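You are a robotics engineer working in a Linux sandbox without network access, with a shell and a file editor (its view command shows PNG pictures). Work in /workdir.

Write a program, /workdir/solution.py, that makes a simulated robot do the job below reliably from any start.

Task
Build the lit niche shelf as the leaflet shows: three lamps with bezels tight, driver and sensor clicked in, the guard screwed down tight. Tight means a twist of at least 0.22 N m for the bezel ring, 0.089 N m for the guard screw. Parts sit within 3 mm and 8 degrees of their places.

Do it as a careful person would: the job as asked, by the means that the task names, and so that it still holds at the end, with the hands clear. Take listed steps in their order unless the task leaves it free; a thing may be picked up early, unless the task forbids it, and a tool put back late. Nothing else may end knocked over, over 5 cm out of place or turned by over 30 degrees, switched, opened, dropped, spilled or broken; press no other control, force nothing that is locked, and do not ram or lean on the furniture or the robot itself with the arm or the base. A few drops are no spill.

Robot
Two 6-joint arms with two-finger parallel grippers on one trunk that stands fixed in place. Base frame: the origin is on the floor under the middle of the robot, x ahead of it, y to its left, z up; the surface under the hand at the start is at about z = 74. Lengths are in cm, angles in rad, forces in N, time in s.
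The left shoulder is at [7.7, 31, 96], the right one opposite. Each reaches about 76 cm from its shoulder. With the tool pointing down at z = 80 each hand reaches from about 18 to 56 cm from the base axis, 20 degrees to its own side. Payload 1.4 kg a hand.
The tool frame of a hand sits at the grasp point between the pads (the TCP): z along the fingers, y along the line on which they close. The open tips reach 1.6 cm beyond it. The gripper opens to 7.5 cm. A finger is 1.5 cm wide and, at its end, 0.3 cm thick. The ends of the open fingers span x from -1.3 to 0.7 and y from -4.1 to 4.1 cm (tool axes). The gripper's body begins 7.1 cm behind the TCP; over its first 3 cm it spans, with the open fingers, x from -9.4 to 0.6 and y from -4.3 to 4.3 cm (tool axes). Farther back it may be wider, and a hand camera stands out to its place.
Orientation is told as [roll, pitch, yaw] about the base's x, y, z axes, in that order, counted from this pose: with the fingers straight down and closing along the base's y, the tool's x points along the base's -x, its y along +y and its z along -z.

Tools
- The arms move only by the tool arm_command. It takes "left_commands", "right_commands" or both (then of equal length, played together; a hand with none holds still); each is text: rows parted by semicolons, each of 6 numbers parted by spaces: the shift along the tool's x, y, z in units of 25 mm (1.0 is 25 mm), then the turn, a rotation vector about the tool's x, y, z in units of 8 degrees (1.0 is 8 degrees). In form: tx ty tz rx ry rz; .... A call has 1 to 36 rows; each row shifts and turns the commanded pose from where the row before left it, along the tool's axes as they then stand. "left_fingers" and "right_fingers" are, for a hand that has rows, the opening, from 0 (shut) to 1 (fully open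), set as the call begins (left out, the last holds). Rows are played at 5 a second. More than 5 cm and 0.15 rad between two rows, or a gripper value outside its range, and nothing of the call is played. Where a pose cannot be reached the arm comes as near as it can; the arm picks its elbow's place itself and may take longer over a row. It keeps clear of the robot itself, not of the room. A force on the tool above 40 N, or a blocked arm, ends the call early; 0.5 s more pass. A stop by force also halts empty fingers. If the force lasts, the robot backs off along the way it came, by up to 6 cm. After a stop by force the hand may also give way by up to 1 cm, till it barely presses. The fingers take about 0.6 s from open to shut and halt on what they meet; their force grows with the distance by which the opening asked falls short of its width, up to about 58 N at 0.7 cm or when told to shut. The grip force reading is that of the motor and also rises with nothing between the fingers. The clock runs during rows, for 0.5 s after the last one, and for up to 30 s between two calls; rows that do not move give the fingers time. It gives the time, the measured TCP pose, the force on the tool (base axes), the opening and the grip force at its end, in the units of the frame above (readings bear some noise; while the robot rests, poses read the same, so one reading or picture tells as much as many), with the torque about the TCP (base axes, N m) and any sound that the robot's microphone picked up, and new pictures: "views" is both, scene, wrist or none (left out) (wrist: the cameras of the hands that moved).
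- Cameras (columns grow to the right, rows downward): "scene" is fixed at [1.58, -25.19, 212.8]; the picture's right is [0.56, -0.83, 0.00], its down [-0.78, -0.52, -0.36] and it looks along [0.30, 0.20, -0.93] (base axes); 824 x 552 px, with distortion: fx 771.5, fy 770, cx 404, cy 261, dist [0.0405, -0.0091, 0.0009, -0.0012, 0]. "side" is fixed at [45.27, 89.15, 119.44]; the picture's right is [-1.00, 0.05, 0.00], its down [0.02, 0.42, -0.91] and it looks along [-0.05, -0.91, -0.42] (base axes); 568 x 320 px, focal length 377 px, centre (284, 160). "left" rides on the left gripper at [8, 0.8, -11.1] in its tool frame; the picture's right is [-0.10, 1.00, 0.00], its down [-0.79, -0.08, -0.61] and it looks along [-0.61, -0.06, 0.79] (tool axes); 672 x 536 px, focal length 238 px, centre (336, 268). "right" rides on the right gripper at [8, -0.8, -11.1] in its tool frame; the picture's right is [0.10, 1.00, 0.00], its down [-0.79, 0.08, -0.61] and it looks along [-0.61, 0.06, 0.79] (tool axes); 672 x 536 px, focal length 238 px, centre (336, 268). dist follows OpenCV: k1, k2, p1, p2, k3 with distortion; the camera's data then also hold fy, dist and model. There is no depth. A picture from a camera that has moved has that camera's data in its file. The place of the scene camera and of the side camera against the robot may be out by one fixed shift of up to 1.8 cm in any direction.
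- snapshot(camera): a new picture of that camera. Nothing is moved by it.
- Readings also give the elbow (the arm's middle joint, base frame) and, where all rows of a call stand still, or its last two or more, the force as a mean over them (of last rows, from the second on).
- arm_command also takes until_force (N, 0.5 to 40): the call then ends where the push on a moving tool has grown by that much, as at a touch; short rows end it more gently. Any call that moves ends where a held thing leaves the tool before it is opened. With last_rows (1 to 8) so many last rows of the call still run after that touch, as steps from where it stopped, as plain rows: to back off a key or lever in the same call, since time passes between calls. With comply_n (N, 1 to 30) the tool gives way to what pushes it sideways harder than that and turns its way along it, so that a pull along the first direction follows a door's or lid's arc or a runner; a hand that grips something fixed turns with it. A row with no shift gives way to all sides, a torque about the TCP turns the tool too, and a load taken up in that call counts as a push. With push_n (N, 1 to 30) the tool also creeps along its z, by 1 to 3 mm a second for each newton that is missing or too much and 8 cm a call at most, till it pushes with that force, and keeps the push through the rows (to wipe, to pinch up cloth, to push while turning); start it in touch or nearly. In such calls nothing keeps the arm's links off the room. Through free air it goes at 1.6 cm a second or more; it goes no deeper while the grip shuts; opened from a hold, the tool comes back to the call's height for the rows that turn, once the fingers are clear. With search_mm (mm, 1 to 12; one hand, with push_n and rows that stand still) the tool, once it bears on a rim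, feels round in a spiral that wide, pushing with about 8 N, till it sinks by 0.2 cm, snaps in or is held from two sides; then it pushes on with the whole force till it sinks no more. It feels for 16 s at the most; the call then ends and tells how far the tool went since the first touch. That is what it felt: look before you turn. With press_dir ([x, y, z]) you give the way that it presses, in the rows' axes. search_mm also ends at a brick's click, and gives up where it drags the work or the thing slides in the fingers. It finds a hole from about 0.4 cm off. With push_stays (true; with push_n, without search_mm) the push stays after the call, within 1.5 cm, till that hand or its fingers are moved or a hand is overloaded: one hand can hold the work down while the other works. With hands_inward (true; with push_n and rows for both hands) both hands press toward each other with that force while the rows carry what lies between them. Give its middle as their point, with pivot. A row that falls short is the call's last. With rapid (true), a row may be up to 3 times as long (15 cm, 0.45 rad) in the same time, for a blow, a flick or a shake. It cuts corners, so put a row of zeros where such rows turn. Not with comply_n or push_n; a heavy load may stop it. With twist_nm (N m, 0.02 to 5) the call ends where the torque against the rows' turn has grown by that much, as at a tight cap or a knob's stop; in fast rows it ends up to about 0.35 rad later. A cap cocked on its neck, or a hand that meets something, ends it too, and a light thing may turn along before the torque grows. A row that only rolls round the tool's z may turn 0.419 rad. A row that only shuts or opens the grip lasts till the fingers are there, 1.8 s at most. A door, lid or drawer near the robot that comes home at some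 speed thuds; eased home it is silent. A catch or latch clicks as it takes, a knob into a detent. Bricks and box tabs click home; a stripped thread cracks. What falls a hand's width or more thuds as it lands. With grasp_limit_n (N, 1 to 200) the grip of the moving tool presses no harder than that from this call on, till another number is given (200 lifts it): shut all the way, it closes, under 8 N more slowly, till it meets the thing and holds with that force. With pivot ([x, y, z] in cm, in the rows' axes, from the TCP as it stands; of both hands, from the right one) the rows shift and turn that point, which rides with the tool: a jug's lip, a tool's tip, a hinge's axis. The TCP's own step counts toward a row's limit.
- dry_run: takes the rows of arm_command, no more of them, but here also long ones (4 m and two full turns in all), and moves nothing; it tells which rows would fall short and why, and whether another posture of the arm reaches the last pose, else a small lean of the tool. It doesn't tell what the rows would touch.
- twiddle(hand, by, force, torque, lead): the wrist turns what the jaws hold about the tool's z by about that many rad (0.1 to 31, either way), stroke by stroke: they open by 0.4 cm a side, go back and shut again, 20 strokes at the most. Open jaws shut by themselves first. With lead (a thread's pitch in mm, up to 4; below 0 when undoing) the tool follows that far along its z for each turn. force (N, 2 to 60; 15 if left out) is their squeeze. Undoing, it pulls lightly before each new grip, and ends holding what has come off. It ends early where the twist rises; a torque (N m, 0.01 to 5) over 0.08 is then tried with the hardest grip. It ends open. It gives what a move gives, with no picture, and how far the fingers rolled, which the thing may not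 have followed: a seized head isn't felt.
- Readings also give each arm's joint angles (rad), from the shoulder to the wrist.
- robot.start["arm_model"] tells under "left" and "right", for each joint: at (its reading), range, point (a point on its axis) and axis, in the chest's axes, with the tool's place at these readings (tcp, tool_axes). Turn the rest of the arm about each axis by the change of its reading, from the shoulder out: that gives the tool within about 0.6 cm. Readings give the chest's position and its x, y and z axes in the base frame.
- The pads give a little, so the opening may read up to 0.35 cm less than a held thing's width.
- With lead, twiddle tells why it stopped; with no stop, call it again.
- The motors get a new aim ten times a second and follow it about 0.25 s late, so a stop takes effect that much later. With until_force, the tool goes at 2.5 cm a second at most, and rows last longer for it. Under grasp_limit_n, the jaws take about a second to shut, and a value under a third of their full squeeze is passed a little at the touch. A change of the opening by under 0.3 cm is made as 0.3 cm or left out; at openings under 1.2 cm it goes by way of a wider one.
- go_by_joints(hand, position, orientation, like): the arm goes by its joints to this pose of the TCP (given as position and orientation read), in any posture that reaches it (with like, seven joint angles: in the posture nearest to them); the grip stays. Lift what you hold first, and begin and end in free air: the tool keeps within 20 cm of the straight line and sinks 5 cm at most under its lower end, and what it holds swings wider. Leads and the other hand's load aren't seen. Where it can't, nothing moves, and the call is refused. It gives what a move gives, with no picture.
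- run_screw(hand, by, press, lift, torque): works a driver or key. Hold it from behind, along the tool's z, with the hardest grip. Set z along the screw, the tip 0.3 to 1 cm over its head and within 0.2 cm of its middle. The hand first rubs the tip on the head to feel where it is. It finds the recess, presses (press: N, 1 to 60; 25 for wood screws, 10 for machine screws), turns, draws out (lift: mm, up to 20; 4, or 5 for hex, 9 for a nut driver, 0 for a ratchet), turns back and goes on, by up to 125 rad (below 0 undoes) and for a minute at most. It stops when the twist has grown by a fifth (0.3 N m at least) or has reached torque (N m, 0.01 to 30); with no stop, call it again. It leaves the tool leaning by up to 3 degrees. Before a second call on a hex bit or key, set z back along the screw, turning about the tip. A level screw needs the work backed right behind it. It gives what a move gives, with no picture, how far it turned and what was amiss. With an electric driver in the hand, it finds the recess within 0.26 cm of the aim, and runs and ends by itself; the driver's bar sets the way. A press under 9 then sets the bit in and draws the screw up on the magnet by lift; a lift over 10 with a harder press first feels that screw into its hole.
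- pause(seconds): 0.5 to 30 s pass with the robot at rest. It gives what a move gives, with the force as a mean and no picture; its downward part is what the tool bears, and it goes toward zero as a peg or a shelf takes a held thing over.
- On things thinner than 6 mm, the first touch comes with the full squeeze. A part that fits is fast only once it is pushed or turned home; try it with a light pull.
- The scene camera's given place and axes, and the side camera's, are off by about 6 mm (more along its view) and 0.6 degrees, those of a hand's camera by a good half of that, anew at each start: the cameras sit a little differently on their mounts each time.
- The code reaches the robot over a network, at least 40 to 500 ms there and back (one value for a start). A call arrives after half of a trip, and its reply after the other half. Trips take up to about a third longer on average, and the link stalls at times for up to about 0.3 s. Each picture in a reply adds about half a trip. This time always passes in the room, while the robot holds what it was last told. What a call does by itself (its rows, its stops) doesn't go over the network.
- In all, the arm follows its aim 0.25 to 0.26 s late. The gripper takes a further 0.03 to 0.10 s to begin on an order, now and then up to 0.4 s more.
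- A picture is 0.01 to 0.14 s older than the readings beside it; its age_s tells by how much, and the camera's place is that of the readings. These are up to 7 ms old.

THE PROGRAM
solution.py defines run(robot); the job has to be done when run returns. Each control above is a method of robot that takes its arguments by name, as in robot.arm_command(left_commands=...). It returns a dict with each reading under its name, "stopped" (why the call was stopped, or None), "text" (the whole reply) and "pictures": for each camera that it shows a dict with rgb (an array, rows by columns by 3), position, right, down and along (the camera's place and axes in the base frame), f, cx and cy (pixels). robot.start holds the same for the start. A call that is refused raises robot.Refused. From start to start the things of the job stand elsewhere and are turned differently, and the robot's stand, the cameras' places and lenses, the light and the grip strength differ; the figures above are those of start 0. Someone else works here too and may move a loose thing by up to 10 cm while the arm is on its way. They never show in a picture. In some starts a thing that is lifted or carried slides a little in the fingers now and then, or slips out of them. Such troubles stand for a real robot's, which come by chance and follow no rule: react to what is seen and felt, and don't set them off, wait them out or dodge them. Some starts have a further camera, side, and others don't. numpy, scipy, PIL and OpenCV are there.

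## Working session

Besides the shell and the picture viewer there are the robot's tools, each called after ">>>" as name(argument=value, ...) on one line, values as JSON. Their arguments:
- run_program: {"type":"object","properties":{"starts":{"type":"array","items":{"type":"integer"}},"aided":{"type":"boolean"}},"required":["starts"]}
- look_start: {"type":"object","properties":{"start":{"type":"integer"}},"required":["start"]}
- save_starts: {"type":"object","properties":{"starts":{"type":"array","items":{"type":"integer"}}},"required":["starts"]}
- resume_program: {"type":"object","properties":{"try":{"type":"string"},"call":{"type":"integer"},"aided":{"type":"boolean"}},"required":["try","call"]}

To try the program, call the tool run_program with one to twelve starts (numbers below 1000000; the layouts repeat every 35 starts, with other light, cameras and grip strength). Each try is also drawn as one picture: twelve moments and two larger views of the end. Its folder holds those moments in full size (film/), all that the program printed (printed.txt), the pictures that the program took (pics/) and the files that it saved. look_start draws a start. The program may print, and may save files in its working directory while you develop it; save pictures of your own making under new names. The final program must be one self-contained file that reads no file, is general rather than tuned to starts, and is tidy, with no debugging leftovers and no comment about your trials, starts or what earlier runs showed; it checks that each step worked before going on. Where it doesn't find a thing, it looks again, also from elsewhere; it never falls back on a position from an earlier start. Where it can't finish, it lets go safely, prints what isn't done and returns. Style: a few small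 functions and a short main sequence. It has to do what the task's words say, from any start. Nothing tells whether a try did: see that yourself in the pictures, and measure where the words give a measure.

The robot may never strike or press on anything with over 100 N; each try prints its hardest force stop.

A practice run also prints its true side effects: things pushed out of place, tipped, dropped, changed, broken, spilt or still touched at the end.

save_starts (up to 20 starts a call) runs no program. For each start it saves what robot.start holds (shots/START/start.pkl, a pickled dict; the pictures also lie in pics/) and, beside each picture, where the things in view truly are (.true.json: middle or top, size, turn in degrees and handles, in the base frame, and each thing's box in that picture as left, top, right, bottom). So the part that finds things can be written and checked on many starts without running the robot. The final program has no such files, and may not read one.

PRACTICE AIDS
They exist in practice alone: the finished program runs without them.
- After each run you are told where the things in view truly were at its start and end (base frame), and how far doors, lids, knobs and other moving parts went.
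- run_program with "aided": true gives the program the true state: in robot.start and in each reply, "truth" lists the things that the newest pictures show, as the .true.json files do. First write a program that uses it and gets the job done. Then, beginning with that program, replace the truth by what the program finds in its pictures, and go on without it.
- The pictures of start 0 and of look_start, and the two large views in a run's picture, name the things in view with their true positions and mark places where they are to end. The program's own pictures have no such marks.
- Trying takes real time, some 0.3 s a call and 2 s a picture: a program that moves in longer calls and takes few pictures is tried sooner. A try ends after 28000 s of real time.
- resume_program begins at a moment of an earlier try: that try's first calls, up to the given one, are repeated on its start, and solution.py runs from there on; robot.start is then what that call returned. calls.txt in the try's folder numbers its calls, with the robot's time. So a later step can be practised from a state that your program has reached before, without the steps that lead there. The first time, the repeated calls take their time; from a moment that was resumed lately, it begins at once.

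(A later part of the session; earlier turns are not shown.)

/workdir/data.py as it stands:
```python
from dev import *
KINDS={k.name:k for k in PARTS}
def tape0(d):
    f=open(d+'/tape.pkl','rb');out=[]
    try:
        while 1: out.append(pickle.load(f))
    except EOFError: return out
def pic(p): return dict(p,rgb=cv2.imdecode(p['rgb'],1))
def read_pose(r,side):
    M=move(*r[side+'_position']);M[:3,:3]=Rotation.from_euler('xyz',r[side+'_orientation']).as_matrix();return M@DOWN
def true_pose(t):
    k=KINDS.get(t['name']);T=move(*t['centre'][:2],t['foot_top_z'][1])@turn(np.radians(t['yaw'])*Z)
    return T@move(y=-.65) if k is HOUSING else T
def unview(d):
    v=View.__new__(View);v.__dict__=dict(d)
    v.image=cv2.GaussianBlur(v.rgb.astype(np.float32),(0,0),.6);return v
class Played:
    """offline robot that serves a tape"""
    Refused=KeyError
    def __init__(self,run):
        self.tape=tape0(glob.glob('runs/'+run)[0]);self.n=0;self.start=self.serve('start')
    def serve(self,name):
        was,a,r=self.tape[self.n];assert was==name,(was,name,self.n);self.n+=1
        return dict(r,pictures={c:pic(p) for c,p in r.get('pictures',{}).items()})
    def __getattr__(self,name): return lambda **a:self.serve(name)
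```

```bash
cd /workdir && for d in runs/04[3-6]_start*; do grep "examine guard screw" $d/out.txt | sed 's/[][]/ /g' | awk -v r=${d#runs/} '$9>=0.2 && $9<0.62 {printf "%s:%s %.2f (%.0f,%.0f,%.0f) t%s\n", r, $1, $9, $6+$10, $7+$11, $8+$12, $14}'; done | sed 's/_start/_/' | sort -t' ' -k2 -n | awk '{printf "%s | ", $0} NR%4==0{print ""}' | cut -c1-200
```

```text
043_13:331 0.20 (42,50,74) t80.0 | 043_15:1283 0.20 (48,39,75) t80.0 | 043_15:636 0.20 (28,4,77) t180.0 | 043_15:650 0.20 (32,34,75) t80.0 | 
043_15:742 0.20 (34,24,75) t80.0 | 043_15:746 0.20 (37,23,75) t80.0 | 043_15:842 0.20 (37,32,76) t0.0 | 043_15:997 0.20 (57,36,75) t80.0 | 
043_22:1169 0.20 (30,-67,75) t0.0 | 043_22:653 0.20 (38,-10,77) t0.0 | 043_22:903 0.20 (44,22,75) t80.0 | 043_31:1003 0.20 (29,7,77) t180.0 | 
043_31:1273 0.20 (50,49,75) t80.0 | 043_31:1289 0.20 (29,8,77) t80.0 | 043_31:1293 0.20 (30,20,74) t80.0 | 043_31:420 0.20 (38,26,75) t80.0 | 
043_31:467 0.20 (46,50,75) t180.0 | 043_31:531 0.20 (62,23,75) t80.0 | 043_31:589 0.20 (84,-63,75) t80.0 | 043_31:757 0.20 (49,18,74) t80.0 | 
043_31:761 0.20 (60,20,74) t80.0 | 043_31:825 0.20 (33,20,75) t80.0 | 043_31:939 0.20 (62,24,74) t80.0 | 043_5:1007 0.20 (55,42,75) t80.0 | 
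043_5:1041 0.20 (43,38,75) t80.0 | 043_5:1049 0.20 (37,46,74) t80.0 | 043_5:1055 0.20 (51,40,75) t80.0 | 043_5:1077 0.20 (58,42,75) t0.0 | 
043_5:1079 0.20 (78,26,74) t80.0 | 043_5:570 0.20 (51,40,75) t80.0 | 043_5:678 0.20 (78,30,75) t80.0 | 043_5:830 0.20 (44,22,75) t80.0 | 
043_5:838 0.20 (52,30,75) t80.0 | 043_5:840 0.20 (75,26,75) t0.0 | 043_5:844 0.20 (56,45,75) t80.0 | 043_5:878 0.20 (66,15,74) t80.0 | 
046_21:1070 0.20 (32,-17,75) t80.0 | 046_21:1133 0.20 (32,-17,75) t80.0 | 046_21:1141 0.20 (58,-16,76) t0.0 | 046_21:1287 0.20 (44,32,76) t0.0 | 
046_25:1044 0.20 (31,-15,77) t80.0 | 046_25:1081 0.20 (39,12,78) t180.0 | 046_25:1398 0.20 (25,-66,75) t0.0 | 046_25:1528 0.20 (48,40,75) t80.0 | 
046_25:1682 0.20 (29,4,78) t0.0 | 046_25:1708 0.20 (31,-26,75) t80.0 | 046_25:1712 0.20 (31,-26,75) t80.0 | 046_25:2000 0.20 (32,-1,77) t80.0 | 
046_25:2010 0.20 (31,-26,75) t80.0 | 046_25:2068 0.20 (57,-22,75) t80.0 | 046_25:2520 0.20 (23,-66,75) t180.0 | 046_30:1072 0.20 (40,-27,75) t80.0 | 
046_30:1314 0.20 (33,3,77) t80.0 | 046_30:1639 0.20 (27,-31,75) t80.0 | 046_30:2149 0.20 (39,-25,75) t80.0 | 046_30:2568 0.20 (40,16,75) t80.0 | 
046_30:921 0.20 (35,-18,77) t80.0 | 043_15:457 0.21 (37,32,76) t0.0 | 043_15:562 0.21 (31,50,74) t80.0 | 043_15:840 0.21 (82,20,74) t80.0 | 
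043_15:915 0.21 (39,33,75) t80.0 | 043_22:1037 0.21 (64,26,75) t80.0 | 043_22:1293 0.21 (53,29,75) t180.0 | 043_22:863 0.21 (28,-67,75) t0.0 | 
043_31:1009 0.21 (40,48,76) t180.0 | 043_31:1157 0.21 (39,27,75) t80.0 | 043_31:294 0.21 (46,50,75) t0.0 | 043_31:406 0.21 (46,50,74) t80.0 | 
043_31:565 0.21 (29,8,77) t0.0 | 043_31:729 0.21 (49,18,74) t80.0 | 043_31:759 0.21 (61,25,74) t80.0 | 043_31:945 0.21 (40,48,74) t80.0 | 
043_31:965 0.21 (32,-23,75) t80.0 | 043_5:1059 0.21 (37,46,74) t80.0 | 043_5:1069 0.21 (39,-33,75) t80.0 | 043_5:1181 0.21 (41,3,78) t80.0 | 
043_5:634 0.21 (46,-15,75) t180.0 | 043_5:656 0.21 (67,19,74) t80.0 | 043_5:745 0.21 (39,-32,75) t80.0 | 043_5:771 0.21 (33,3,77) t180.0 | 
046_21:1076 0.21 (36,22,77) t80.0 | 046_21:1281 0.21 (45,33,75) t80.0 | 046_25:2092 0.21 (42,-22,75) t80.0 | 046_25:2189 0.21 (30,-15,77) t80.0 | 
046_25:2236 0.21 (38,12,77) t80.0 | 046_30:1042 0.21 (40,-25,75) t80.0 | 046_30:1483 0.21 (53,-28,76) t180.0 | 046_30:1683 0.21 (36,-21,75) t80.0 | 
046_30:1746 0.21 (74,13,75) t80.0 | 046_30:1817 0.21 (75,13,74) t80.0 | 046_30:2075 0.21 (30,19,75) t80.0 | 046_30:2418 0.21 (28,-34,75) t80.0 | 
046_30:2436 0.21 (40,16,75) t80.0 | 046_30:2538 0.21 (74,14,75) t80.0 | 046_30:996 0.21 (41,-8,74) t80.0 | 043_15:1104 0.22 (34,24,75) t80.0 | 
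043_15:1309 0.22 (59,-41,75) t80.0 | 043_15:336 0.22 (28,-7,77) t80.0 | 043_15:538 0.22 (39,33,75) t80.0 | 043_15:616 0.22 (40,44,76) t180.0 | 
043_15:674 0.22 (45,44,76) t180.0 | 043_15:680 0.22 (57,31,75) t80.0 | 043_15:732 0.22 (37,32,76) t180.0 | 043_15:907 0.22 (57,-27,76) t0.0 | 
043_22:1193 0.22 (52,-49,74) t80.0 | 043_22:1355 0.22 (63,21,75) t80.0 | 043_22:615 0.22 (37,-28,75) t80.0 | 043_22:698 0.22 (50,24,76) t80.0 | 
043_22:855 0.22 (40,-23,75) t80.0 | 043_31:1332 0.22 (40,48,74) t80.0 | 043_31:495 0.22 (49,48,74) t80.0 | 043_31:541 0.22 (62,34,74) t80.0 | 
043_31:678 0.22 (49,18,74) t80.0 | 043_31:755 0.22 (38,28,76) t180.0 | 043_31:862 0.22 (46,50,74) t0.0 | 043_31:935 0.22 (57,-22,76) t0.0 | 
043_5:1045 0.22 (75,26,75) t80.0 | 043_5:1057 0.22 (56,45,75) t80.0 | 043_5:1061 0.22 (78,30,74) t80.0 | 043_5:1135 0.22 (65,19,74) t80.0 | 
043_5:1167 0.22 (50,-22,75) t80.0 | 043_5:343 0.22 (39,-33,75) t80.0 | 043_5:630 0.22 (77,26,74) t80.0 | 043_5:648 0.22 (77,30,74) t80.0 | 
043_5:964 0.22 (33,3,77) t180.0 | 046_21:1145 0.22 (47,22,75) t80.0 | 046_21:1165 0.22 (45,31,75) t80.0 | 046_25:1151 0.22 (30,-26,75) t80.0 | 
046_25:1323 0.22 (38,12,77) t80.0 | 046_25:1504 0.22 (39,34,75) t80.0 | 046_25:1978 0.22 (25,-66,75) t0.0 | 046_25:2298 0.22 (40,43,75) t80.0 | 
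046_25:2324 0.22 (28,4,77) t80.0 | 046_30:1018 0.22 (34,37,75) t80.0 | 046_30:1459 0.22 (40,-25,75) t80.0 | 046_30:1503 0.22 (39,-27,75) t80.0 | 
046_30:1677 0.22 (39,-9,77) t80.0 | 046_30:1762 0.22 (27,-38,75) t80.0 | 046_30:1903 0.22 (40,16,75) t80.0 | 046_30:2073 0.22 (34,37,75) t80.0 | 
046_30:2237 0.22 (26,-31,74) t80.0 | 046_30:917 0.22 (36,-8,77) t80.0 | 043_15:1251 0.23 (28,5,77) t80.0 | 043_15:340 0.23 (37,32,76) t0.0 | 
043_15:455 0.23 (83,20,74) t80.0 | 043_15:700 0.23 (58,40,75) t80.0 | 043_22:1019 0.23 (63,20,75) t80.0 | 043_22:1029 0.23 (53,26,75) t80.0 | 
043_22:1039 0.23 (66,22,75) t80.0 | 043_22:1339 0.23 (38,11,78) t0.0 | 043_22:625 0.23 (39,-33,75) t80.0 | 043_22:728 0.23 (37,-27,75) t80.0 | 
043_22:738 0.23 (52,33,75) t80.0 | 043_22:913 0.23 (52,38,75) t80.0 | 043_31:1089 0.23 (31,2,77) t80.0 | 043_31:1210 0.23 (49,18,74) t80.0 | 
043_31:1236 0.23 (62,25,74) t80.0 | 043_31:1354 0.23 (76,37,74) t80.0 | 043_31:837 0.23 (29,21,75) t80.0 | 043_34:564 0.23 (74,-35,75) t0.0 | 
043_5:1125 0.23 (55,42,75) t80.0 | 043_5:1264 0.23 (51,30,75) t80.0 | 043_5:1331 0.23 (28,-67,75) t180.0 | 043_5:542 0.23 (55,42,75) t80.0 | 
043_5:708 0.23 (51,-23,75) t80.0 | 043_5:733 0.23 (38,-28,75) t80.0 | 043_5:850 0.23 (59,43,74) t80.0 | 043_5:942 0.23 (43,39,76) t180.0 | 
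046_21:1058 0.23 (83,15,75) t80.0 | 046_25:1135 0.23 (36,28,75) t80.0 | 046_25:1337 0.23 (59,-34,75) t80.0 | 046_25:1394 0.23 (24,23,74) t80.0 | 
046_25:1418 0.23 (31,-18,75) t180.0 | 046_25:1422 0.23 (32,-1,77) t80.0 | 046_25:1520 0.23 (42,-22,75) t80.0 | 046_25:1764 0.23 (38,20,76) t80.0 | 
046_25:2138 0.23 (57,-38,76) t80.0 | 046_30:1340 0.23 (30,26,76) t80.0 | 046_30:1853 0.23 (27,-38,75) t80.0 | 046_30:1907 0.23 (36,-21,75) t80.0 | 
046_30:1909 0.23 (39,-10,77) t80.0 | 046_30:2097 0.23 (39,-20,75) t180.0 | 046_30:2101 0.23 (40,16,75) t80.0 | 046_30:2115 0.23 (33,33,75) t80.0 | 
046_30:984 0.23 (27,-39,75) t80.0 | 043_15:1031 0.24 (48,40,76) t180.0 | 043_15:684 0.24 (35,9,78) t0.0 | 043_15:999 0.24 (40,44,76) t180.0 | 
043_22:1041 0.24 (63,21,75) t80.0 | 043_22:1361 0.24 (49,-24,75) t80.0 | 043_31:1011 0.24 (39,36,75) t80.0 | 043_31:1015 0.24 (63,34,74) t80.0 | 
043_31:1075 0.24 (36,13,78) t80.0 | 043_31:1097 0.24 (59,33,75) t80.0 | 043_31:1099 0.24 (31,1,77) t80.0 | 043_31:519 0.24 (62,34,74) t80.0 | 
043_31:551 0.24 (58,22,74) t80.0 | 043_31:595 0.24 (48,18,74) t80.0 | 043_31:854 0.24 (35,-20,75) t80.0 | 043_5:1031 0.24 (55,42,75) t80.0 | 
043_5:1254 0.24 (39,-28,75) t80.0 | 043_5:1327 0.24 (58,44,74) t80.0 | 043_5:479 0.24 (42,39,75) t80.0 | 043_5:505 0.24 (33,3,77) t80.0 | 
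043_5:638 0.24 (76,26,74) t80.0 | 043_5:698 0.24 (51,40,75) t80.0 | 043_5:818 0.24 (62,-26,76) t0.0 | 043_5:864 0.24 (38,-28,75) t80.0 | 
046_21:1119 0.24 (33,-25,75) t80.0 | 046_25:1048 0.24 (34,-14,77) t80.0 | 046_25:1339 0.24 (30,-33,75) t80.0 | 046_25:1345 0.24 (26,-14,77) t80.0 | 
046_25:1436 0.24 (78,25,75) t80.0 | 046_25:1472 0.24 (35,17,75) t80.0 | 046_25:1490 0.24 (61,-24,75) t80.0 | 046_25:1494 0.24 (47,21,75) t80.0 | 
046_25:1704 0.24 (37,28,75) t80.0 | 046_25:1915 0.24 (30,-34,75) t80.0 | 046_25:1923 0.24 (26,-14,77) t80.0 | 046_25:2195 0.24 (33,-15,77) t80.0 | 
046_25:2457 0.24 (30,-34,75) t80.0 | 046_25:2471 0.24 (28,-14,77) t80.0 | 046_30:1320 0.24 (27,-38,75) t80.0 | 046_30:1389 0.24 (27,-38,75) t80.0 | 
046_30:1703 0.24 (42,18,75) t80.0 | 046_30:1835 0.24 (27,-38,75) t80.0 | 046_30:1871 0.24 (56,-31,76) t80.0 | 046_30:923 0.24 (27,-39,75) t80.0 | 
043_0:384 0.25 (50,-48,74) t80.0 | 043_15:1225 0.25 (36,38,76) t180.0 | 043_15:1299 0.25 (47,22,75) t80.0 | 043_15:799 0.25 (39,33,75) t80.0 | 
043_22:1221 0.25 (38,-30,75) t80.0 | 043_22:1249 0.25 (78,26,74) t80.0 | 043_22:1313 0.25 (52,-50,74) t80.0 | 043_22:1327 0.25 (62,31,75) t80.0 | 
043_22:1331 0.25 (52,21,75) t80.0 | 043_31:1013 0.25 (75,38,75) t80.0 | 043_31:1039 0.25 (75,37,74) t80.0 | 043_31:1198 0.25 (40,49,74) t80.0 | 
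043_31:1322 0.25 (34,-19,75) t80.0 | 043_31:1352 0.25 (39,36,75) t80.0 | 043_31:422 0.25 (44,30,76) t0.0 | 043_31:485 0.25 (82,36,74) t80.0 | 
043_31:533 0.25 (76,37,74) t80.0 | 043_31:597 0.25 (58,22,74) t80.0 | 043_31:767 0.25 (40,49,74) t80.0 | 043_31:959 0.25 (39,36,75) t80.0 | 
043_5:1155 0.25 (58,30,75) t80.0 | 043_5:489 0.25 (56,45,74) t80.0 | 043_5:626 0.25 (68,68,74) t80.0 | 046_21:1137 0.25 (36,39,76) t0.0 | 
046_21:1175 0.25 (47,33,75) t80.0 | 046_25:1032 0.25 (30,-33,75) t80.0 | 046_25:1169 0.25 (65,68,75) t0.0 | 046_25:1404 0.25 (77,25,75) t80.0 | 
046_25:1595 0.25 (30,-33,75) t80.0 | 046_25:1696 0.25 (30,-33,75) t80.0 | 046_25:1722 0.25 (40,43,75) t80.0 | 046_25:1990 0.25 (30,-34,75) t80.0 | 
046_25:2072 0.25 (36,32,76) t80.0 | 046_25:2177 0.25 (30,-33,75) t80.0 | 046_25:2187 0.25 (33,-14,78) t0.0 | 046_25:2308 0.25 (64,70,75) t0.0 | 
046_30:1115 0.25 (27,-38,75) t80.0 | 046_30:1371 0.25 (24,-20,74) t80.0 | 046_30:1439 0.25 (27,-21,75) t80.0 | 046_30:1578 0.25 (39,10,75) t80.0 | 
046_30:1625 0.25 (26,-20,77) t80.0 | 046_30:1627 0.25 (27,-38,75) t80.0 | 046_30:1780 0.25 (42,16,75) t80.0 | 046_30:1911 0.25 (41,-27,75) t80.0 | 
046_30:1980 0.25 (27,-38,75) t80.0 | 046_30:2211 0.25 (52,-33,76) t0.0 | 046_30:2229 0.25 (25,-38,74) t80.0 | 046_30:982 0.25 (27,-38,75) t80.0 | 
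043_15:1086 0.26 (37,33,76) t180.0 | 043_15:1255 0.26 (39,40,75) t80.0 | 043_15:1305 0.26 (28,12,77) t180.0 | 043_15:1335 0.26 (57,38,75) t80.0 | 
043_15:860 0.26 (37,23,75) t80.0 | 043_20:364 0.26 (58,-38,74) t80.0 | 043_22:1005 0.26 (63,21,75) t80.0 | 043_22:1110 0.26 (38,-30,75) t80.0 | 
043_22:1233 0.26 (38,-37,75) t80.0 | 043_22:1349 0.26 (64,25,75) t80.0 | 043_22:714 0.26 (78,26,74) t80.0 | 043_22:792 0.26 (53,39,75) t80.0 | 
043_22:897 0.26 (44,32,75) t80.0 | 043_22:899 0.26 (81,30,74) t80.0 | 043_22:943 0.26 (34,47,74) t80.0 | 043_22:987 0.26 (63,24,76) t180.0 | 
043_31:1214 0.26 (50,49,74) t80.0 | 043_31:1253 0.26 (34,-19,75) t80.0 | 043_31:1350 0.26 (62,23,74) t80.0 | 043_31:432 0.26 (44,26,76) t80.0 | 
043_31:525 0.26 (34,-20,75) t80.0 | 043_31:680 0.26 (39,28,75) t80.0 | 043_31:886 0.26 (39,36,75) t80.0 | 043_31:888 0.26 (44,26,76) t80.0 | 
043_31:919 0.26 (36,-19,75) t80.0 | 043_31:927 0.26 (46,49,74) t80.0 | 043_31:957 0.26 (58,22,74) t80.0 | 043_31:981 0.26 (52,17,75) t80.0 | 
043_5:1065 0.26 (38,-28,75) t80.0 | 043_5:1163 0.26 (40,9,78) t0.0 | 043_5:471 0.26 (43,30,75) t80.0 | 043_5:485 0.26 (38,-35,75) t80.0 | 
043_5:491 0.26 (44,21,75) t80.0 | 043_5:546 0.26 (30,-67,75) t0.0 | 043_5:560 0.26 (44,21,75) t80.0 | 043_5:596 0.26 (57,44,74) t80.0 | 
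043_5:598 0.26 (45,22,75) t80.0 | 043_5:612 0.26 (38,-35,75) t80.0 | 043_5:692 0.26 (38,-35,75) t80.0 | 043_5:737 0.26 (41,30,75) t180.0 | 
043_5:846 0.26 (78,31,74) t80.0 | 043_5:868 0.26 (55,42,75) t80.0 | 046_21:1185 0.26 (33,-24,75) t80.0 | 046_21:1267 0.26 (47,31,75) t80.0 | 
046_25:1042 0.26 (31,-14,77) t80.0 | 046_25:1357 0.26 (34,-14,77) t80.0 | 046_25:1420 0.26 (30,-33,75) t80.0 | 046_25:1609 0.26 (31,-14,77) t80.0 | 
046_25:1688 0.26 (30,-33,75) t80.0 | 046_25:1752 0.26 (39,39,75) t80.0 | 046_25:1988 0.26 (59,-35,75) t80.0 | 046_25:1992 0.26 (30,-33,75) t80.0 | 
046_25:2086 0.26 (35,17,76) t80.0 | 046_25:2266 0.26 (30,-33,75) t80.0 | 046_30:1010 0.26 (53,-31,78) t80.0 | 046_30:1427 0.26 (42,17,75) t80.0 | 
046_30:1570 0.26 (27,-38,75) t80.0 | 046_30:1617 0.26 (39,-17,74) t80.0 | 046_30:1635 0.26 (58,63,74) t80.0 | 046_30:1719 0.26 (54,-24,75) t80.0 | 
046_30:2049 0.26 (27,-38,75) t80.0 | 046_30:2213 0.26 (54,-31,76) t0.0 | 043_0:269 0.27 (75,-18,75) t80.0 | 043_15:1088 0.27 (82,22,75) t0.0 | 
043_15:1187 0.27 (60,-27,75) t80.0 | 043_22:1017 0.27 (40,11,78) t180.0 | 043_22:871 0.27 (52,-48,74) t80.0 | 043_22:981 0.27 (67,-18,74) t80.0 | 
043_31:1143 0.27 (40,48,75) t180.0 | 043_31:1159 0.27 (29,15,77) t80.0 | 043_31:469 0.27 (40,48,74) t80.0 | 043_31:477 0.27 (84,-3,74) t80.0 | 
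043_31:733 0.27 (46,49,74) t80.0 | 043_31:876 0.27 (44,30,76) t0.0 | 043_31:977 0.27 (32,-30,75) t80.0 | 043_31:985 0.27 (32,-30,75) t80.0 | 
043_5:1228 0.27 (42,-32,75) t80.0 | 043_5:333 0.27 (38,-28,75) t80.0 | 043_5:475 0.27 (37,-28,75) t80.0 | 043_5:602 0.27 (37,-27,75) t80.0 | 
043_5:812 0.27 (55,42,74) t80.0 | 046_21:1072 0.27 (32,-24,75) t80.0 | 046_21:1275 0.27 (60,-31,75) t80.0 | 046_25:1115 0.27 (30,-34,75) t80.0 | 
046_25:1430 0.27 (30,-33,75) t80.0 | 046_25:1573 0.27 (57,-26,75) t80.0 | 046_25:1607 0.27 (26,-14,77) t80.0 | 046_25:1654 0.27 (38,12,77) t80.0 | 
046_25:1919 0.27 (34,-15,77) t80.0 | 046_25:1925 0.27 (31,-14,78) t0.0 | 046_25:2467 0.27 (31,-14,77) t80.0 | 046_30:1423 0.27 (36,-20,74) t80.0 | 
046_30:1501 0.27 (52,-27,76) t0.0 | 046_30:1651 0.27 (69,-74,74) t80.0 | 046_30:1990 0.27 (40,10,76) t180.0 | 046_30:2035 0.27 (26,-20,77) t80.0 | 
043_15:1067 0.28 (30,-2,77) t80.0 | 043_15:1191 0.28 (32,-34,75) t80.0 | 043_15:1257 0.28 (58,35,75) t80.0 | 043_15:383 0.28 (83,20,74) t80.0 | 
043_15:813 0.28 (33,43,75) t80.0 | 043_15:965 0.28 (58,-26,75) t80.0 | 043_22:1057 0.28 (66,31,75) t80.0 | 043_22:1241 0.28 (51,-47,75) t80.0 | 
043_22:611 0.28 (52,32,75) t80.0 | 043_22:885 0.28 (52,-49,74) t80.0 | 043_22:949 0.28 (51,40,75) t80.0 | 043_31:1067 0.28 (48,28,75) t80.0 | 
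043_31:1071 0.28 (59,37,76) t180.0 | 043_31:1073 0.28 (29,15,77) t0.0 | 043_31:1192 0.28 (46,49,74) t80.0 | 043_31:1356 0.28 (58,22,74) t80.0 | 
043_31:515 0.28 (58,-21,76) t80.0 | 043_31:539 0.28 (39,27,75) t80.0 | 043_31:631 0.28 (47,26,75) t80.0 | 043_31:727 0.28 (46,49,74) t80.0 | 
043_31:933 0.28 (84,-4,74) t80.0 | 043_5:1097 0.28 (58,30,75) t80.0 | 043_5:1101 0.28 (65,19,74) t80.0 | 043_5:1337 0.28 (44,22,75) t80.0 | 
043_5:552 0.28 (44,40,75) t80.0 | 043_5:584 0.28 (36,-16,75) t0.0 | 043_5:628 0.28 (78,30,74) t80.0 | 043_5:696 0.28 (60,34,75) t80.0 | 
046_21:1215 0.28 (46,10,74) t80.0 | 046_25:1010 0.28 (38,12,78) t180.0 | 046_25:1107 0.28 (30,-33,75) t80.0 | 046_25:1343 0.28 (28,-14,77) t80.0 | 
046_25:1514 0.28 (47,39,75) t80.0 | 046_25:1579 0.28 (38,12,77) t80.0 | 046_25:1611 0.28 (28,-14,77) t80.0 | 046_25:1718 0.28 (60,-35,74) t80.0 | 
046_25:1829 0.28 (58,-25,75) t180.0 | 046_25:1835 0.28 (38,12,77) t80.0 | 046_25:1982 0.28 (25,17,75) t0.0 | 046_25:2030 0.28 (63,70,75) t180.0 | 
046_25:2126 0.28 (47,21,75) t80.0 | 046_25:2163 0.28 (38,12,77) t80.0 | 046_25:2167 0.28 (60,-35,74) t80.0 | 046_25:2264 0.28 (30,-33,75) t80.0 | 
046_25:2473 0.28 (33,-14,77) t80.0 | 046_30:1322 0.28 (54,-30,75) t80.0 | 046_30:1417 0.28 (33,23,75) t80.0 | 046_30:1631 0.28 (34,37,75) t0.0 | 
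046_30:1740 0.28 (25,-1,78) t180.0 | 046_30:1760 0.28 (56,-31,75) t0.0 | 046_30:1925 0.28 (41,35,75) t80.0 | 043_0:267 0.29 (52,-48,74) t80.0 | 
043_15:1211 0.29 (37,32,75) t180.0 | 043_15:385 0.29 (37,34,76) t0.0 | 043_15:592 0.29 (58,-26,75) t80.0 | 043_22:1108 0.29 (38,-37,75) t80.0 | 
043_22:1199 0.29 (52,32,75) t80.0 | 043_22:1287 0.29 (64,25,76) t80.0 | 043_22:1365 0.29 (63,21,75) t80.0 | 043_22:686 0.29 (46,32,75) t80.0 | 
043_22:694 0.29 (52,-48,74) t80.0 | 043_22:788 0.29 (38,-37,75) t80.0 | 043_31:1033 0.29 (31,-4,77) t80.0 | 043_31:1330 0.29 (47,48,75) t80.0 | 
043_31:340 0.29 (29,-5,78) t0.0 | 043_31:424 0.29 (41,36,75) t80.0 | 043_31:527 0.29 (32,-30,75) t80.0 | 043_31:611 0.29 (58,37,76) t80.0 | 
043_31:617 0.29 (30,-4,78) t0.0 | 043_31:664 0.29 (46,49,74) t80.0 | 043_31:955 0.29 (41,27,75) t80.0 | 043_5:1143 0.29 (58,30,75) t80.0 | 
043_5:1246 0.29 (40,-35,75) t80.0 | 043_5:329 0.29 (45,31,75) t80.0 | 043_5:554 0.29 (43,30,75) t80.0 | 043_5:566 0.29 (44,22,75) t80.0 | 
043_5:618 0.29 (58,31,76) t80.0 | 043_5:666 0.29 (65,19,74) t80.0 | 043_5:668 0.29 (65,19,74) t80.0 | 043_5:700 0.29 (55,41,75) t80.0 | 
046_25:1036 0.29 (47,40,75) t80.0 | 046_25:1099 0.29 (56,-26,76) t180.0 | 046_25:1159 0.29 (40,43,75) t80.0 | 046_25:1416 0.29 (58,-26,76) t0.0 | 
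046_25:1674 0.29 (59,-35,75) t80.0 | 046_25:1744 0.29 (65,69,75) t0.0 | 046_25:1899 0.29 (60,-35,74) t80.0 | 046_25:2136 0.29 (40,-15,76) t80.0 | 
046_25:2242 0.29 (58,-26,76) t80.0 | 046_25:2276 0.29 (58,-26,76) t0.0 | 046_25:2394 0.29 (47,40,75) t80.0 | 046_25:2463 0.29 (40,43,75) t80.0 | 
046_30:1613 0.29 (39,-10,75) t80.0 | 046_30:1649 0.29 (54,-30,75) t80.0 | 046_30:1669 0.29 (34,25,76) t80.0 | 046_30:2047 0.29 (54,-30,75) t80.0 | 
046_30:905 0.29 (54,-30,75) t80.0 | 043_15:469 0.30 (36,25,76) t80.0 | 043_22:1201 0.30 (46,31,75) t80.0 | 043_22:1229 0.30 (52,32,75) t80.0 | 
043_22:1301 0.30 (62,21,75) t80.0 | 043_22:991 0.30 (43,-15,74) t80.0 | 043_31:1184 0.30 (30,-4,78) t180.0 | 043_31:491 0.30 (58,-21,75) t80.0 | 
043_31:745 0.30 (48,48,75) t80.0 | 043_31:799 0.30 (40,-18,72) t80.0 | 043_31:973 0.30 (60,-21,76) t0.0 | 043_5:644 0.30 (66,-27,75) t80.0 | 
043_5:904 0.30 (53,31,75) t80.0 | 046_21:1171 0.30 (59,-16,77) t80.0 | 046_25:1101 0.30 (59,-35,75) t80.0 | 046_25:1177 0.30 (59,-35,74) t80.0 | 
046_25:1274 0.30 (37,12,78) t0.0 | 046_25:1317 0.30 (58,-26,75) t80.0 | 046_25:1327 0.30 (60,-34,74) t80.0 | 046_25:1386 0.30 (58,-26,76) t0.0 | 
046_25:1585 0.30 (60,-35,74) t80.0 | 046_25:2252 0.30 (59,-34,75) t80.0 | 046_25:2296 0.30 (67,68,74) t80.0 | 046_25:2348 0.30 (47,21,75) t80.0 | 
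046_25:2433 0.30 (38,12,78) t180.0 | 046_30:1036 0.30 (40,10,76) t180.0 | 046_30:1401 0.30 (54,-30,75) t80.0 | 046_30:1566 0.30 (54,-31,75) t80.0 | 
046_30:1849 0.30 (62,66,75) t80.0 | 043_15:1217 0.31 (68,23,74) t180.0 | 043_15:558 0.31 (33,-34,74) t80.0 | 043_15:838 0.31 (68,27,75) t180.0 | 
043_15:903 0.31 (68,27,75) t180.0 | 043_5:662 0.31 (35,3,78) t0.0 | 046_25:2282 0.31 (36,38,78) t180.0 | 043_15:447 0.32 (68,27,75) t180.0 | 
043_15:648 0.32 (45,22,78) t80.0 | 043_15:730 0.32 (68,27,76) t180.0 | 043_15:943 0.32 (38,-30,71) t80.0 | 043_15:985 0.32 (68,27,75) t180.0 | 
043_22:925 0.32 (53,33,74) t80.0 | 046_21:1151 0.32 (59,-16,77) t0.0 | 046_25:1125 0.32 (62,67,76) t0.0 | 046_25:1778 0.32 (46,22,76) t80.0 | 
046_25:1895 0.32 (38,12,78) t180.0 | 046_25:2230 0.32 (57,-26,77) t80.0 | 043_15:1025 0.33 (45,22,78) t80.0 | 043_22:919 0.33 (44,-32,71) t80.0 | 
043_31:1196 0.33 (48,48,76) t80.0 | 046_21:1183 0.33 (60,-16,77) t0.0 | 046_25:1016 0.33 (59,-35,74) t80.0 | 046_25:1414 0.33 (59,-35,75) t80.0 | 
046_25:1466 0.33 (72,69,72) t80.0 | 046_25:2372 0.33 (47,39,76) t80.0 | 046_30:1105 0.33 (53,-49,75) t80.0 | 046_30:2587 0.33 (45,-44,76) t0.0 | 
043_15:1237 0.34 (69,27,75) t80.0 | 043_15:373 0.34 (69,27,75) t80.0 | 043_15:379 0.34 (27,-10,82) t80.0 | 043_15:574 0.34 (36,-22,73) t80.0 | 
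043_15:622 0.34 (69,27,75) t180.0 | 043_15:791 0.34 (68,27,76) t180.0 | 043_15:939 0.34 (36,-22,73) t80.0 | 043_22:1025 0.34 (65,-26,76) t0.0 | 
043_22:1253 0.34 (64,69,75) t80.0 | 043_22:718 0.34 (52,32,75) t80.0 | 043_22:784 0.34 (52,32,75) t80.0 | 043_31:1131 0.34 (44,-34,77) t180.0 | 
046_25:1203 0.34 (46,22,76) t80.0 | 046_25:1678 0.34 (56,-26,77) t80.0 | 046_30:1831 0.34 (32,13,77) t80.0 | 046_30:1891 0.34 (38,-21,76) t0.0 | 
043_15:1149 0.35 (69,28,76) t180.0 | 043_15:1269 0.35 (69,27,75) t80.0 | 043_15:696 0.35 (34,-32,75) t80.0 | 043_15:973 0.35 (68,27,75) t80.0 | 
043_22:1371 0.35 (41,-23,74) t80.0 | 043_22:879 0.35 (52,32,75) t80.0 | 043_22:909 0.35 (40,-26,76) t80.0 | 043_31:670 0.35 (44,-34,77) t180.0 | 
043_5:1111 0.35 (35,2,78) t0.0 | 046_25:1280 0.35 (60,-34,74) t80.0 | 046_25:2130 0.35 (47,40,76) t80.0 | 046_25:886 0.35 (62,-42,74) t80.0 | 
046_30:2442 0.35 (25,1,79) t180.0 | 043_15:1084 0.36 (69,28,76) t180.0 | 043_15:518 0.36 (69,27,75) t80.0 | 043_15:588 0.36 (69,27,75) t0.0 | 
043_15:713 0.36 (69,28,75) t80.0 | 043_22:726 0.36 (40,-33,75) t80.0 | 043_22:832 0.36 (34,11,76) t0.0 | 043_31:698 0.36 (29,15,76) t0.0 | 
043_5:1204 0.36 (40,-23,75) t80.0 | 043_5:576 0.36 (76,28,75) t80.0 | 046_25:1446 0.36 (60,-35,74) t80.0 | 046_25:1841 0.36 (59,-35,74) t80.0 | 
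046_25:2256 0.36 (25,-14,73) t0.0 | 046_25:2439 0.36 (59,-35,75) t80.0 | 046_30:909 0.36 (52,-49,76) t80.0 | 046_30:964 0.36 (52,-49,76) t80.0 | 
043_15:1287 0.37 (69,27,75) t80.0 | 043_15:369 0.37 (68,27,75) t0.0 | 043_15:580 0.37 (68,27,75) t0.0 | 043_15:951 0.37 (68,27,75) t0.0 | 
043_22:798 0.37 (43,-22,70) t80.0 | 043_22:826 0.37 (35,-8,79) t180.0 | 043_5:934 0.37 (40,-24,75) t80.0 | 046_25:2036 0.37 (56,-26,77) t80.0 | 
046_25:2159 0.37 (56,-26,77) t80.0 | 046_30:2398 0.37 (24,1,78) t180.0 | 046_30:2524 0.37 (45,-45,76) t0.0 | 046_30:2528 0.37 (45,-44,77) t80.0 | 
043_31:1218 0.38 (80,36,76) t180.0 | 046_25:1806 0.38 (47,39,76) t80.0 | 046_30:1137 0.38 (55,-30,75) t0.0 | 046_30:1437 0.38 (39,-43,76) t0.0 | 
043_15:434 0.39 (68,27,75) t80.0 | 043_22:963 0.39 (35,3,77) t0.0 | 043_31:815 0.39 (44,-33,77) t180.0 | 046_25:1235 0.39 (47,39,76) t80.0 | 
046_25:1976 0.39 (56,-26,77) t80.0 | 046_30:1201 0.39 (52,-52,75) t0.0 | 043_0:411 0.40 (48,-20,75) t80.0 | 043_13:337 0.40 (39,-34,76) t0.0 | 
043_22:750 0.40 (42,-23,74) t80.0 | 043_31:841 0.40 (29,15,76) t0.0 | 043_34:539 0.40 (76,-38,75) t80.0 | 043_5:1216 0.40 (43,-30,71) t80.0 | 
043_5:706 0.40 (35,-8,77) t0.0 | 046_25:890 0.40 (61,-42,74) t80.0 | 046_30:1877 0.40 (39,-43,76) t0.0 | 046_30:2200 0.40 (54,-31,77) t80.0 | 
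043_15:1063 0.41 (28,12,75) t0.0 | 043_22:763 0.41 (43,-23,77) t80.0 | 043_31:1095 0.41 (29,15,76) t0.0 | 043_31:1242 0.41 (34,-19,77) t80.0 | 
043_31:414 0.41 (44,-34,76) t0.0 | 043_5:1173 0.41 (33,11,76) t0.0 | 046_30:1189 0.41 (53,-50,75) t0.0 | 046_32:834 0.41 (44,4,75) t80.0 | 
043_15:1143 0.42 (30,-7,78) t80.0 | 043_15:350 0.42 (70,28,75) t80.0 | 043_15:995 0.42 (30,4,78) t0.0 | 043_22:1130 0.42 (35,-8,77) t0.0 | 
043_22:649 0.42 (34,12,76) t0.0 | 043_31:1153 0.42 (30,7,78) t0.0 | 043_31:1326 0.42 (31,-6,78) t80.0 | 043_31:603 0.42 (44,-34,76) t0.0 | 
043_31:627 0.42 (29,15,76) t0.0 | 043_31:694 0.42 (30,7,77) t0.0 | 043_31:870 0.42 (44,-34,76) t0.0 | 043_31:894 0.42 (29,15,76) t0.0 | 
046_30:1774 0.42 (39,-43,77) t80.0 | 046_30:2574 0.42 (45,-45,76) t0.0 | 043_15:1078 0.43 (31,-7,77) t80.0 | 043_31:1267 0.43 (44,-34,76) t0.0 | 
043_31:1297 0.43 (29,15,76) t0.0 | 043_5:511 0.43 (35,-8,77) t0.0 | 043_5:684 0.43 (35,-8,77) t0.0 | 046_30:1168 0.43 (53,-49,75) t80.0 | 
046_30:2323 0.43 (38,-40,76) t0.0 | 046_30:927 0.43 (39,-43,77) t0.0 | 043_15:1231 0.44 (44,-39,76) t80.0 | 043_22:1055 0.44 (34,12,76) t0.0 | 
043_22:1092 0.44 (36,-7,76) t80.0 | 043_31:1117 0.44 (29,-7,80) t0.0 | 043_31:1364 0.44 (34,-24,77) t80.0 | 043_31:723 0.44 (29,-7,80) t0.0 | 
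043_31:785 0.44 (34,-19,77) t80.0 | 043_5:1286 0.44 (36,-6,75) t80.0 | 043_7:369 0.44 (54,-34,75) t80.0 | 046_25:1290 0.44 (57,-30,75) t80.0 | 
046_30:1328 0.44 (39,-43,76) t0.0 | 046_30:1681 0.44 (39,-43,76) t0.0 | 043_15:1043 0.45 (28,12,76) t0.0 | 043_15:1295 0.45 (30,-7,77) t0.0 | 
043_15:1319 0.45 (28,12,76) t0.0 | 043_15:678 0.45 (28,12,76) t0.0 | 043_15:866 0.45 (31,-5,75) t80.0 | 046_21:1336 0.45 (39,-10,75) t80.0 | 
046_25:1845 0.45 (57,-29,75) t80.0 | 046_25:1867 0.45 (55,-29,76) t80.0 | 046_30:1996 0.45 (39,-43,76) t0.0 | 046_30:2350 0.45 (40,-38,76) t0.0 | 
046_30:2363 0.45 (40,-38,76) t0.0 | 043_13:273 0.46 (41,-42,75) t80.0 | 043_15:1007 0.46 (31,-5,75) t80.0 | 043_15:612 0.46 (32,-5,74) t80.0 | 
043_22:379 0.46 (74,-37,74) t80.0 | 043_31:1257 0.46 (30,-5,77) t0.0 | 043_31:438 0.46 (29,15,76) t0.0 | 043_34:603 0.46 (74,-34,74) t80.0 | 
043_5:430 0.46 (34,-26,74) t80.0 | 046_30:2089 0.46 (39,-43,76) t0.0 | 046_30:2257 0.46 (37,-44,76) t0.0 | 043_15:719 0.47 (33,-7,74) t80.0 | 
043_19:335 0.47 (50,-44,75) t80.0 | 043_22:359 0.47 (38,-7,74) t80.0 | 043_5:497 0.47 (50,-39,76) t80.0 | 046_25:910 0.47 (61,-43,74) t80.0 | 
043_22:256 0.48 (53,-38,75) t80.0 | 043_31:649 0.48 (29,15,76) t0.0 | 043_31:845 0.48 (29,15,76) t0.0 | 043_5:351 0.48 (59,-42,75) t80.0 | 
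043_5:407 0.48 (33,-24,74) t80.0 | 046_25:873 0.48 (61,-42,75) t80.0 | 046_25:932 0.48 (61,-43,74) t80.0 | 046_26:935 0.48 (46,-41,74) t80.0 | 
046_30:2446 0.48 (40,-37,76) t0.0 | 046_30:2498 0.48 (48,-43,76) t0.0 | 046_30:2591 0.48 (45,-44,76) t0.0 | 043_0:388 0.49 (48,-39,75) t80.0 | 
043_15:821 0.49 (31,-7,77) t0.0 | 043_19:270 0.49 (70,-30,75) t80.0 | 043_34:553 0.49 (75,-37,75) t80.0 | 043_5:765 0.49 (50,-38,76) t0.0 | 
043_7:303 0.49 (46,-16,75) t80.0 | 046_30:1125 0.49 (39,-43,76) t0.0 | 043_13:295 0.50 (43,-20,75) t80.0 | 043_19:257 0.50 (72,-32,75) t80.0 | 
043_20:293 0.50 (40,-34,74) t80.0 | 043_31:300 0.50 (62,-32,74) t80.0 | 043_7:347 0.50 (54,-34,75) t80.0 | 046_10:864 0.50 (40,-15,75) t80.0 | 
046_12:1109 0.50 (40,-12,75) t80.0 | 046_12:965 0.50 (38,-17,75) t80.0 | 046_21:1315 0.50 (39,-10,75) t80.0 | 046_21:965 0.50 (48,-10,75) t80.0 | 
046_30:2486 0.50 (48,-43,76) t0.0 | 043_0:273 0.51 (57,-36,75) t80.0 | 043_19:661 0.51 (47,31,76) t80.0 | 043_20:401 0.51 (71,-22,74) t80.0 | 
043_22:278 0.51 (53,-38,75) t80.0 | 043_5:264 0.51 (69,-36,74) t80.0 | 046_30:2283 0.51 (35,-43,76) t0.0 | 046_3:1022 0.51 (59,-34,75) t80.0 | 
046_3:1102 0.51 (44,-13,74) t80.0 | 043_0:298 0.52 (47,-25,75) t80.0 | 043_19:393 0.52 (34,18,74) t80.0 | 043_22:392 0.52 (72,-32,74) t80.0 | 
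043_34:581 0.52 (73,-34,75) t80.0 | 043_7:449 0.52 (39,-18,75) t80.0 | 046_26:1087 0.52 (41,-19,75) t80.0 | 046_30:1237 0.52 (44,-9,74) t80.0 | 
046_30:2511 0.52 (48,-45,76) t0.0 | 046_32:808 0.52 (41,-40,74) t80.0 | 046_32:874 0.52 (70,-29,75) t80.0 | 043_19:294 0.53 (53,-30,75) t80.0 | 
043_20:306 0.53 (40,-35,74) t80.0 | 043_22:304 0.53 (46,-31,75) t80.0 | 043_34:477 0.53 (36,-42,74) t80.0 | 043_34:526 0.53 (77,-37,75) t80.0 | 
043_5:914 0.53 (64,66,76) t80.0 | 046_12:1086 0.53 (44,-8,75) t80.0 | 046_21:1017 0.53 (39,-10,75) t80.0 | 046_21:940 0.53 (68,-20,74) t80.0 | 
043_19:356 0.54 (51,-44,74) t80.0 | 043_20:328 0.54 (33,-9,75) t80.0 | 043_5:374 0.54 (50,-15,74) t80.0 | 043_7:267 0.54 (61,-27,74) t80.0 | 
043_7:280 0.54 (62,-27,74) t80.0 | 046_12:941 0.54 (38,-17,75) t80.0 | 046_12:994 0.54 (38,-8,75) t80.0 | 046_26:960 0.54 (41,-18,75) t80.0 | 
046_26:996 0.54 (66,-27,75) t80.0 | 046_30:1213 0.54 (51,-53,74) t80.0 | 046_30:2296 0.54 (35,-42,76) t0.0 | 046_30:765 0.54 (50,-46,75) t80.0 | 
043_31:350 0.55 (55,-41,74) t80.0 | 043_34:568 0.55 (76,-35,75) t80.0 | 043_34:696 0.55 (32,-22,74) t80.0 | 043_5:347 0.55 (50,-38,76) t0.0 | 
046_12:920 0.55 (38,-35,74) t80.0 | 046_21:1293 0.55 (42,-28,75) t80.0 | 046_25:962 0.55 (46,-10,74) t80.0 | 046_30:1260 0.55 (44,-9,75) t80.0 | 
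046_3:1046 0.55 (46,-3,74) t80.0 | 046_3:1079 0.55 (38,-42,75) t80.0 | 043_0:320 0.56 (47,-25,75) t80.0 | 043_15:264 0.56 (76,-30,74) t80.0 | 
043_19:369 0.56 (51,-44,74) t80.0 | 043_20:381 0.56 (68,-24,75) t80.0 | 043_22:567 0.56 (47,-31,75) t80.0 | 043_7:390 0.56 (54,-35,74) t80.0 | 
043_7:403 0.56 (54,-35,75) t80.0 | 046_21:987 0.56 (49,-10,75) t80.0 | 046_26:1063 0.56 (41,-18,75) t80.0 | 043_13:349 0.57 (50,-36,75) t80.0 | 
043_15:276 0.57 (73,-30,74) t80.0 | 043_19:435 0.57 (52,34,76) t80.0 | 043_31:803 0.57 (28,-6,78) t0.0 | 043_34:629 0.57 (71,-32,74) t80.0 | 
043_34:651 0.57 (53,-33,75) t80.0 | 043_5:1276 0.57 (52,-38,76) t0.0 | 043_7:426 0.57 (52,-34,75) t80.0 | 046_10:841 0.57 (41,-35,75) t80.0 | 
046_21:898 0.57 (72,-20,75) t80.0 | 046_26:1112 0.57 (47,-19,75) t80.0 | 046_30:2459 0.57 (43,-39,76) t0.0 | 046_30:2473 0.57 (46,-41,76) t0.0 | 
046_30:826 0.57 (48,-20,74) t80.0 | 043_19:457 0.58 (52,35,76) t80.0 | 043_19:615 0.58 (47,24,76) t80.0 | 043_20:368 0.58 (72,-24,75) t80.0 | 
043_5:288 0.58 (50,-15,74) t80.0 | 046_10:805 0.58 (66,-29,74) t80.0 | 046_30:2270 0.58 (36,-44,76) t0.0 | 046_30:2604 0.58 (48,-44,76) t0.0 | 
046_32:895 0.58 (70,-28,75) t80.0 | 043_20:425 0.59 (45,6,74) t80.0 | 043_22:541 0.59 (53,-30,75) t80.0 | 043_34:490 0.59 (36,-42,74) t80.0 | 
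046_26:1039 0.59 (46,-5,74) t80.0 | 046_30:1825 0.59 (25,-15,78) t0.0 | 046_30:867 0.59 (49,-14,75) t80.0 | 046_30:980 0.59 (27,-16,78) t0.0 | 
046_32:919 0.59 (44,-2,74) t80.0 | 046_21:1054 0.60 (44,-29,77) t80.0 | 046_26:1018 0.60 (66,-27,74) t80.0 | 046_30:2336 0.60 (40,-38,76) t0.0 | 
043_0:345 0.61 (48,-25,75) t80.0 | 043_19:523 0.61 (47,24,76) t80.0 | 043_34:616 0.61 (72,-33,74) t80.0 | 046_12:1064 0.61 (44,-8,75) t80.0 | 
046_21:1129 0.61 (45,-29,76) t80.0 | 046_21:920 0.61 (72,-20,75) t80.0 | grep: runs/044_start0/out.txt: No such file or directory
grep: runs/045_start1/out.txt: No such file or directory
```

```bash
cd /workdir && cat src/e_scene.py | head -60; cat pv.py | head -40
```

```text
# ---------------------------------------------------------------- the table as the scene camera shows it

CELL = 0.25
GRID = np.stack(np.meshgrid(np.arange(8, 86, CELL), np.arange(-68, 68, CELL), indexing="ij"), -1)
FROM_SHOULDER = norm(abs(GRID) - [6, 30])
TRAY, TRAY_TOP, TRAYS_APART = (14.65, 12.85), TABLE + 0.9, 63
# The wooden holders on the left and the right tray: middle of the top, half sides, radius.
SENSOR_CUP, SCREW_BLOCK = (-1.5, -8.1, 1.2), (11.4, -9.2, 0.5)
HOLDERS = ([((-9.2, y, 1.5), (0, 0), 3.1) for y in (-9, 0, 9)] + [((1.3, y, 0.9), (1.2, 1.7), 0) for y in (-9, 0, 9)],
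           [((-1.8, y, 0.9), (2.2, 0.4), 0) for y in (3.3, 8.7)]
           + [(SENSOR_CUP, (0, 0), 1.3), (SCREW_BLOCK, (1.15, 2.9), 0)])


def level(z, points=GRID):
    return np.concatenate([points, np.full(points.shape[:-1] + (1,), z)], -1)


def cells(points):
    """Column and row of the grid for these points."""
    return (points[..., 1::-1] - GRID[0, 0, ::-1]) / CELL


def disc(radius):
    return cv2.getStructuringElement(cv2.MORPH_ELLIPSE, (2 * round(radius / CELL) + 1,) * 2)


def tone(rgb, wood):
    """Lightness, blueness and greenness over those of the table's wood."""
    r, g, b = np.moveaxis(np.log((rgb + 8) / (wood + 8)), -1, 0)
    return np.stack([g, b - r, g - (r + b) / 2], -1).astype(np.float32)


def likeness(tones, colour):
    return np.exp(-(((tones[..., :2] - colour[:2]) / colour[2:]) ** 2).sum(-1)).astype(np.float32)


def peaks(scores, apart, least, most):
    """Row and column of the highest places that lie this many cells apart, best first."""
    scores, found = scores.copy(), []
    while len(found) < most and scores.max() > least:
        found.append(np.unravel_index(np.argmax(scores), scores.shape))
        cv2.circle(scores, (int(found[-1][1]), int(found[-1][0])), int(apart), 0, -1)
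    return found


def on_level(view, point, z):
    """Where the line of sight through this point meets a height."""
    return view.eye + (point - view.eye) * (z - view.eye[2]) / (point[2] - view.eye[2])


def tray_scores(lightness, shown, yaw):
    """How well a tray with this turn fits each cell, by the step or the thin shadow along its edges."""
    spin = cv2.getRotationMatrix2D(cells(np.array([45.0, 0])).tolist(), -np.degrees(yaw), 1)
    turned, shown = (cv2.warpAffine(image, spin, image.shape[::-1]) for image in (lightness, shown))
    n, m, score = round(TRAY[0] / CELL), round(TRAY[1] / CELL), 0
    for axis, along, off in ((0, (2 * m, 1), n), (1, (1, 2 * n), m)):
        for way in (-1, 1):
            inside, outside = np.roll(turned, 2 * way, axis), np.roll(turned, -2 * way, axis)
# pv.py runprefix pattern[,pattern] cols size [half-window px] : crops round the part of the kept pictures
from data import *
import os
KINDS['shelf']=SHELF
def load(f):
    d=pickle.load(open(f,'rb'));v=dict(d['view']);v['rgb']=cv2.imdecode(v['rgb'],1);v['free']=cv2.imdecode(v['free'],0).astype(np.float32)
    d['view']=unview(v);d['kind']=KINDS[d['kind']];d['name']=f.split('/')[1].split('start')[1]+':'+os.path.basename(f)[1:-4].lstrip('0');return d
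def files(run,pats): return sorted(f for p in pats.split(',') for f in glob.glob(f'runs/{run}/p*{p}*.pkl'))
def crop(d,size,half,T=None,dots=True):
    v=d['view'];T=d['pose'] if T is None else T;u=v.project(carry(T,-d['kind'].height/3*Z)).astype(int);u=np.clip(u,0,[671,535])
    c=np.pad(v.rgb,((half,half),(half,half),(0,0)))[u[1]:u[1]+2*half,u[0]:u[0]+2*half,::-1];k=size/2/half
    im=cv2.resize(c,None,fx=k,fy=k,interpolation=cv2.INTER_CUBIC);px=lambda P:((v.project(carry(T,P))-u+half+.5)*k*16-8).astype(np.int32)
    if dots and d['kind'] is SCREW:
        for pts in np.split(SCREW.outline(),2): cv2.polylines(im,[cv2.convexHull(px(pts))],True,(0,255,0),1,cv2.LINE_AA,4)
    elif dots:
        for p in px(d['kind'].edges(carry(inv(T),v.eye))[:,:3]): cv2.circle(im,tuple(map(int,p)),12,(0,255,0),-1,cv2.LINE_AA,4)
    return label(im,d['name'])
def true_of(d,kind=None,near=None):
    kind=kind or d['kind'];near=d['pose'][:3,3] if near is None else near
    ts=[t for t in d['truth'] or [] if t['name'].endswith(kind.name)]
    return min(ts,key=lambda t:norm(np.array(t['centre'])-near)) if ts else None
if __name__=='__main__':
    a=sys.argv;mont([crop(load(f),int(a[4]),int(a[5]) if len(a)>5 else 70,dots=len(a)<7) for f in files(a[1],a[2])],int(a[3]),'v/a.png')
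```

```bash
cd /workdir && rm -f v/a.png; ls runs/046_start21 | grep -E "p(105[2-4]|129[1-3])"; python3 pv.py 046_start21 '1053,1054,1292,1293' 4 300 60; grep -E "^(1054|1293) " runs/046_start21/out.txt | cut -c1-160
```

```text
p1052_examine_screw.pkl
p1054_examine_screw.pkl
p1291_examine_screw.pkl
p1293_examine_screw.pkl
1054    settle guard screw [4.6 0.6 4.6 8. ] [ 45.7 -27.5  75.4]
1054    settle guard screw [162.5  65.5  17.   17.4] [ 44.4 -28.   77. ]
1054    examine guard screw right [ 41.8 -28.2  74.5] 0.6 [ 2.4 -0.7  2.3] tilt 80.0
1293    settle guard screw [4.6 0.6 4.6 4. ] [ 42.7 -27.5  75.4]
1293    settle guard screw [27.2  3.9 98.5  7.3] [ 42.7 -27.5  75.4]
1293    examine guard screw right [ 41.2 -28.4  74.5] 0.55 [0.8 0.4 0.7] tilt 80.0
1293    plan guard screw [ 42.7 -27.5  75.4] tilt 80.0 right direct inf best 11.3 take 3.0 hand tilt 0.0 (array([38.3, -9.8, 75.4]), np.float64(80.0))
```

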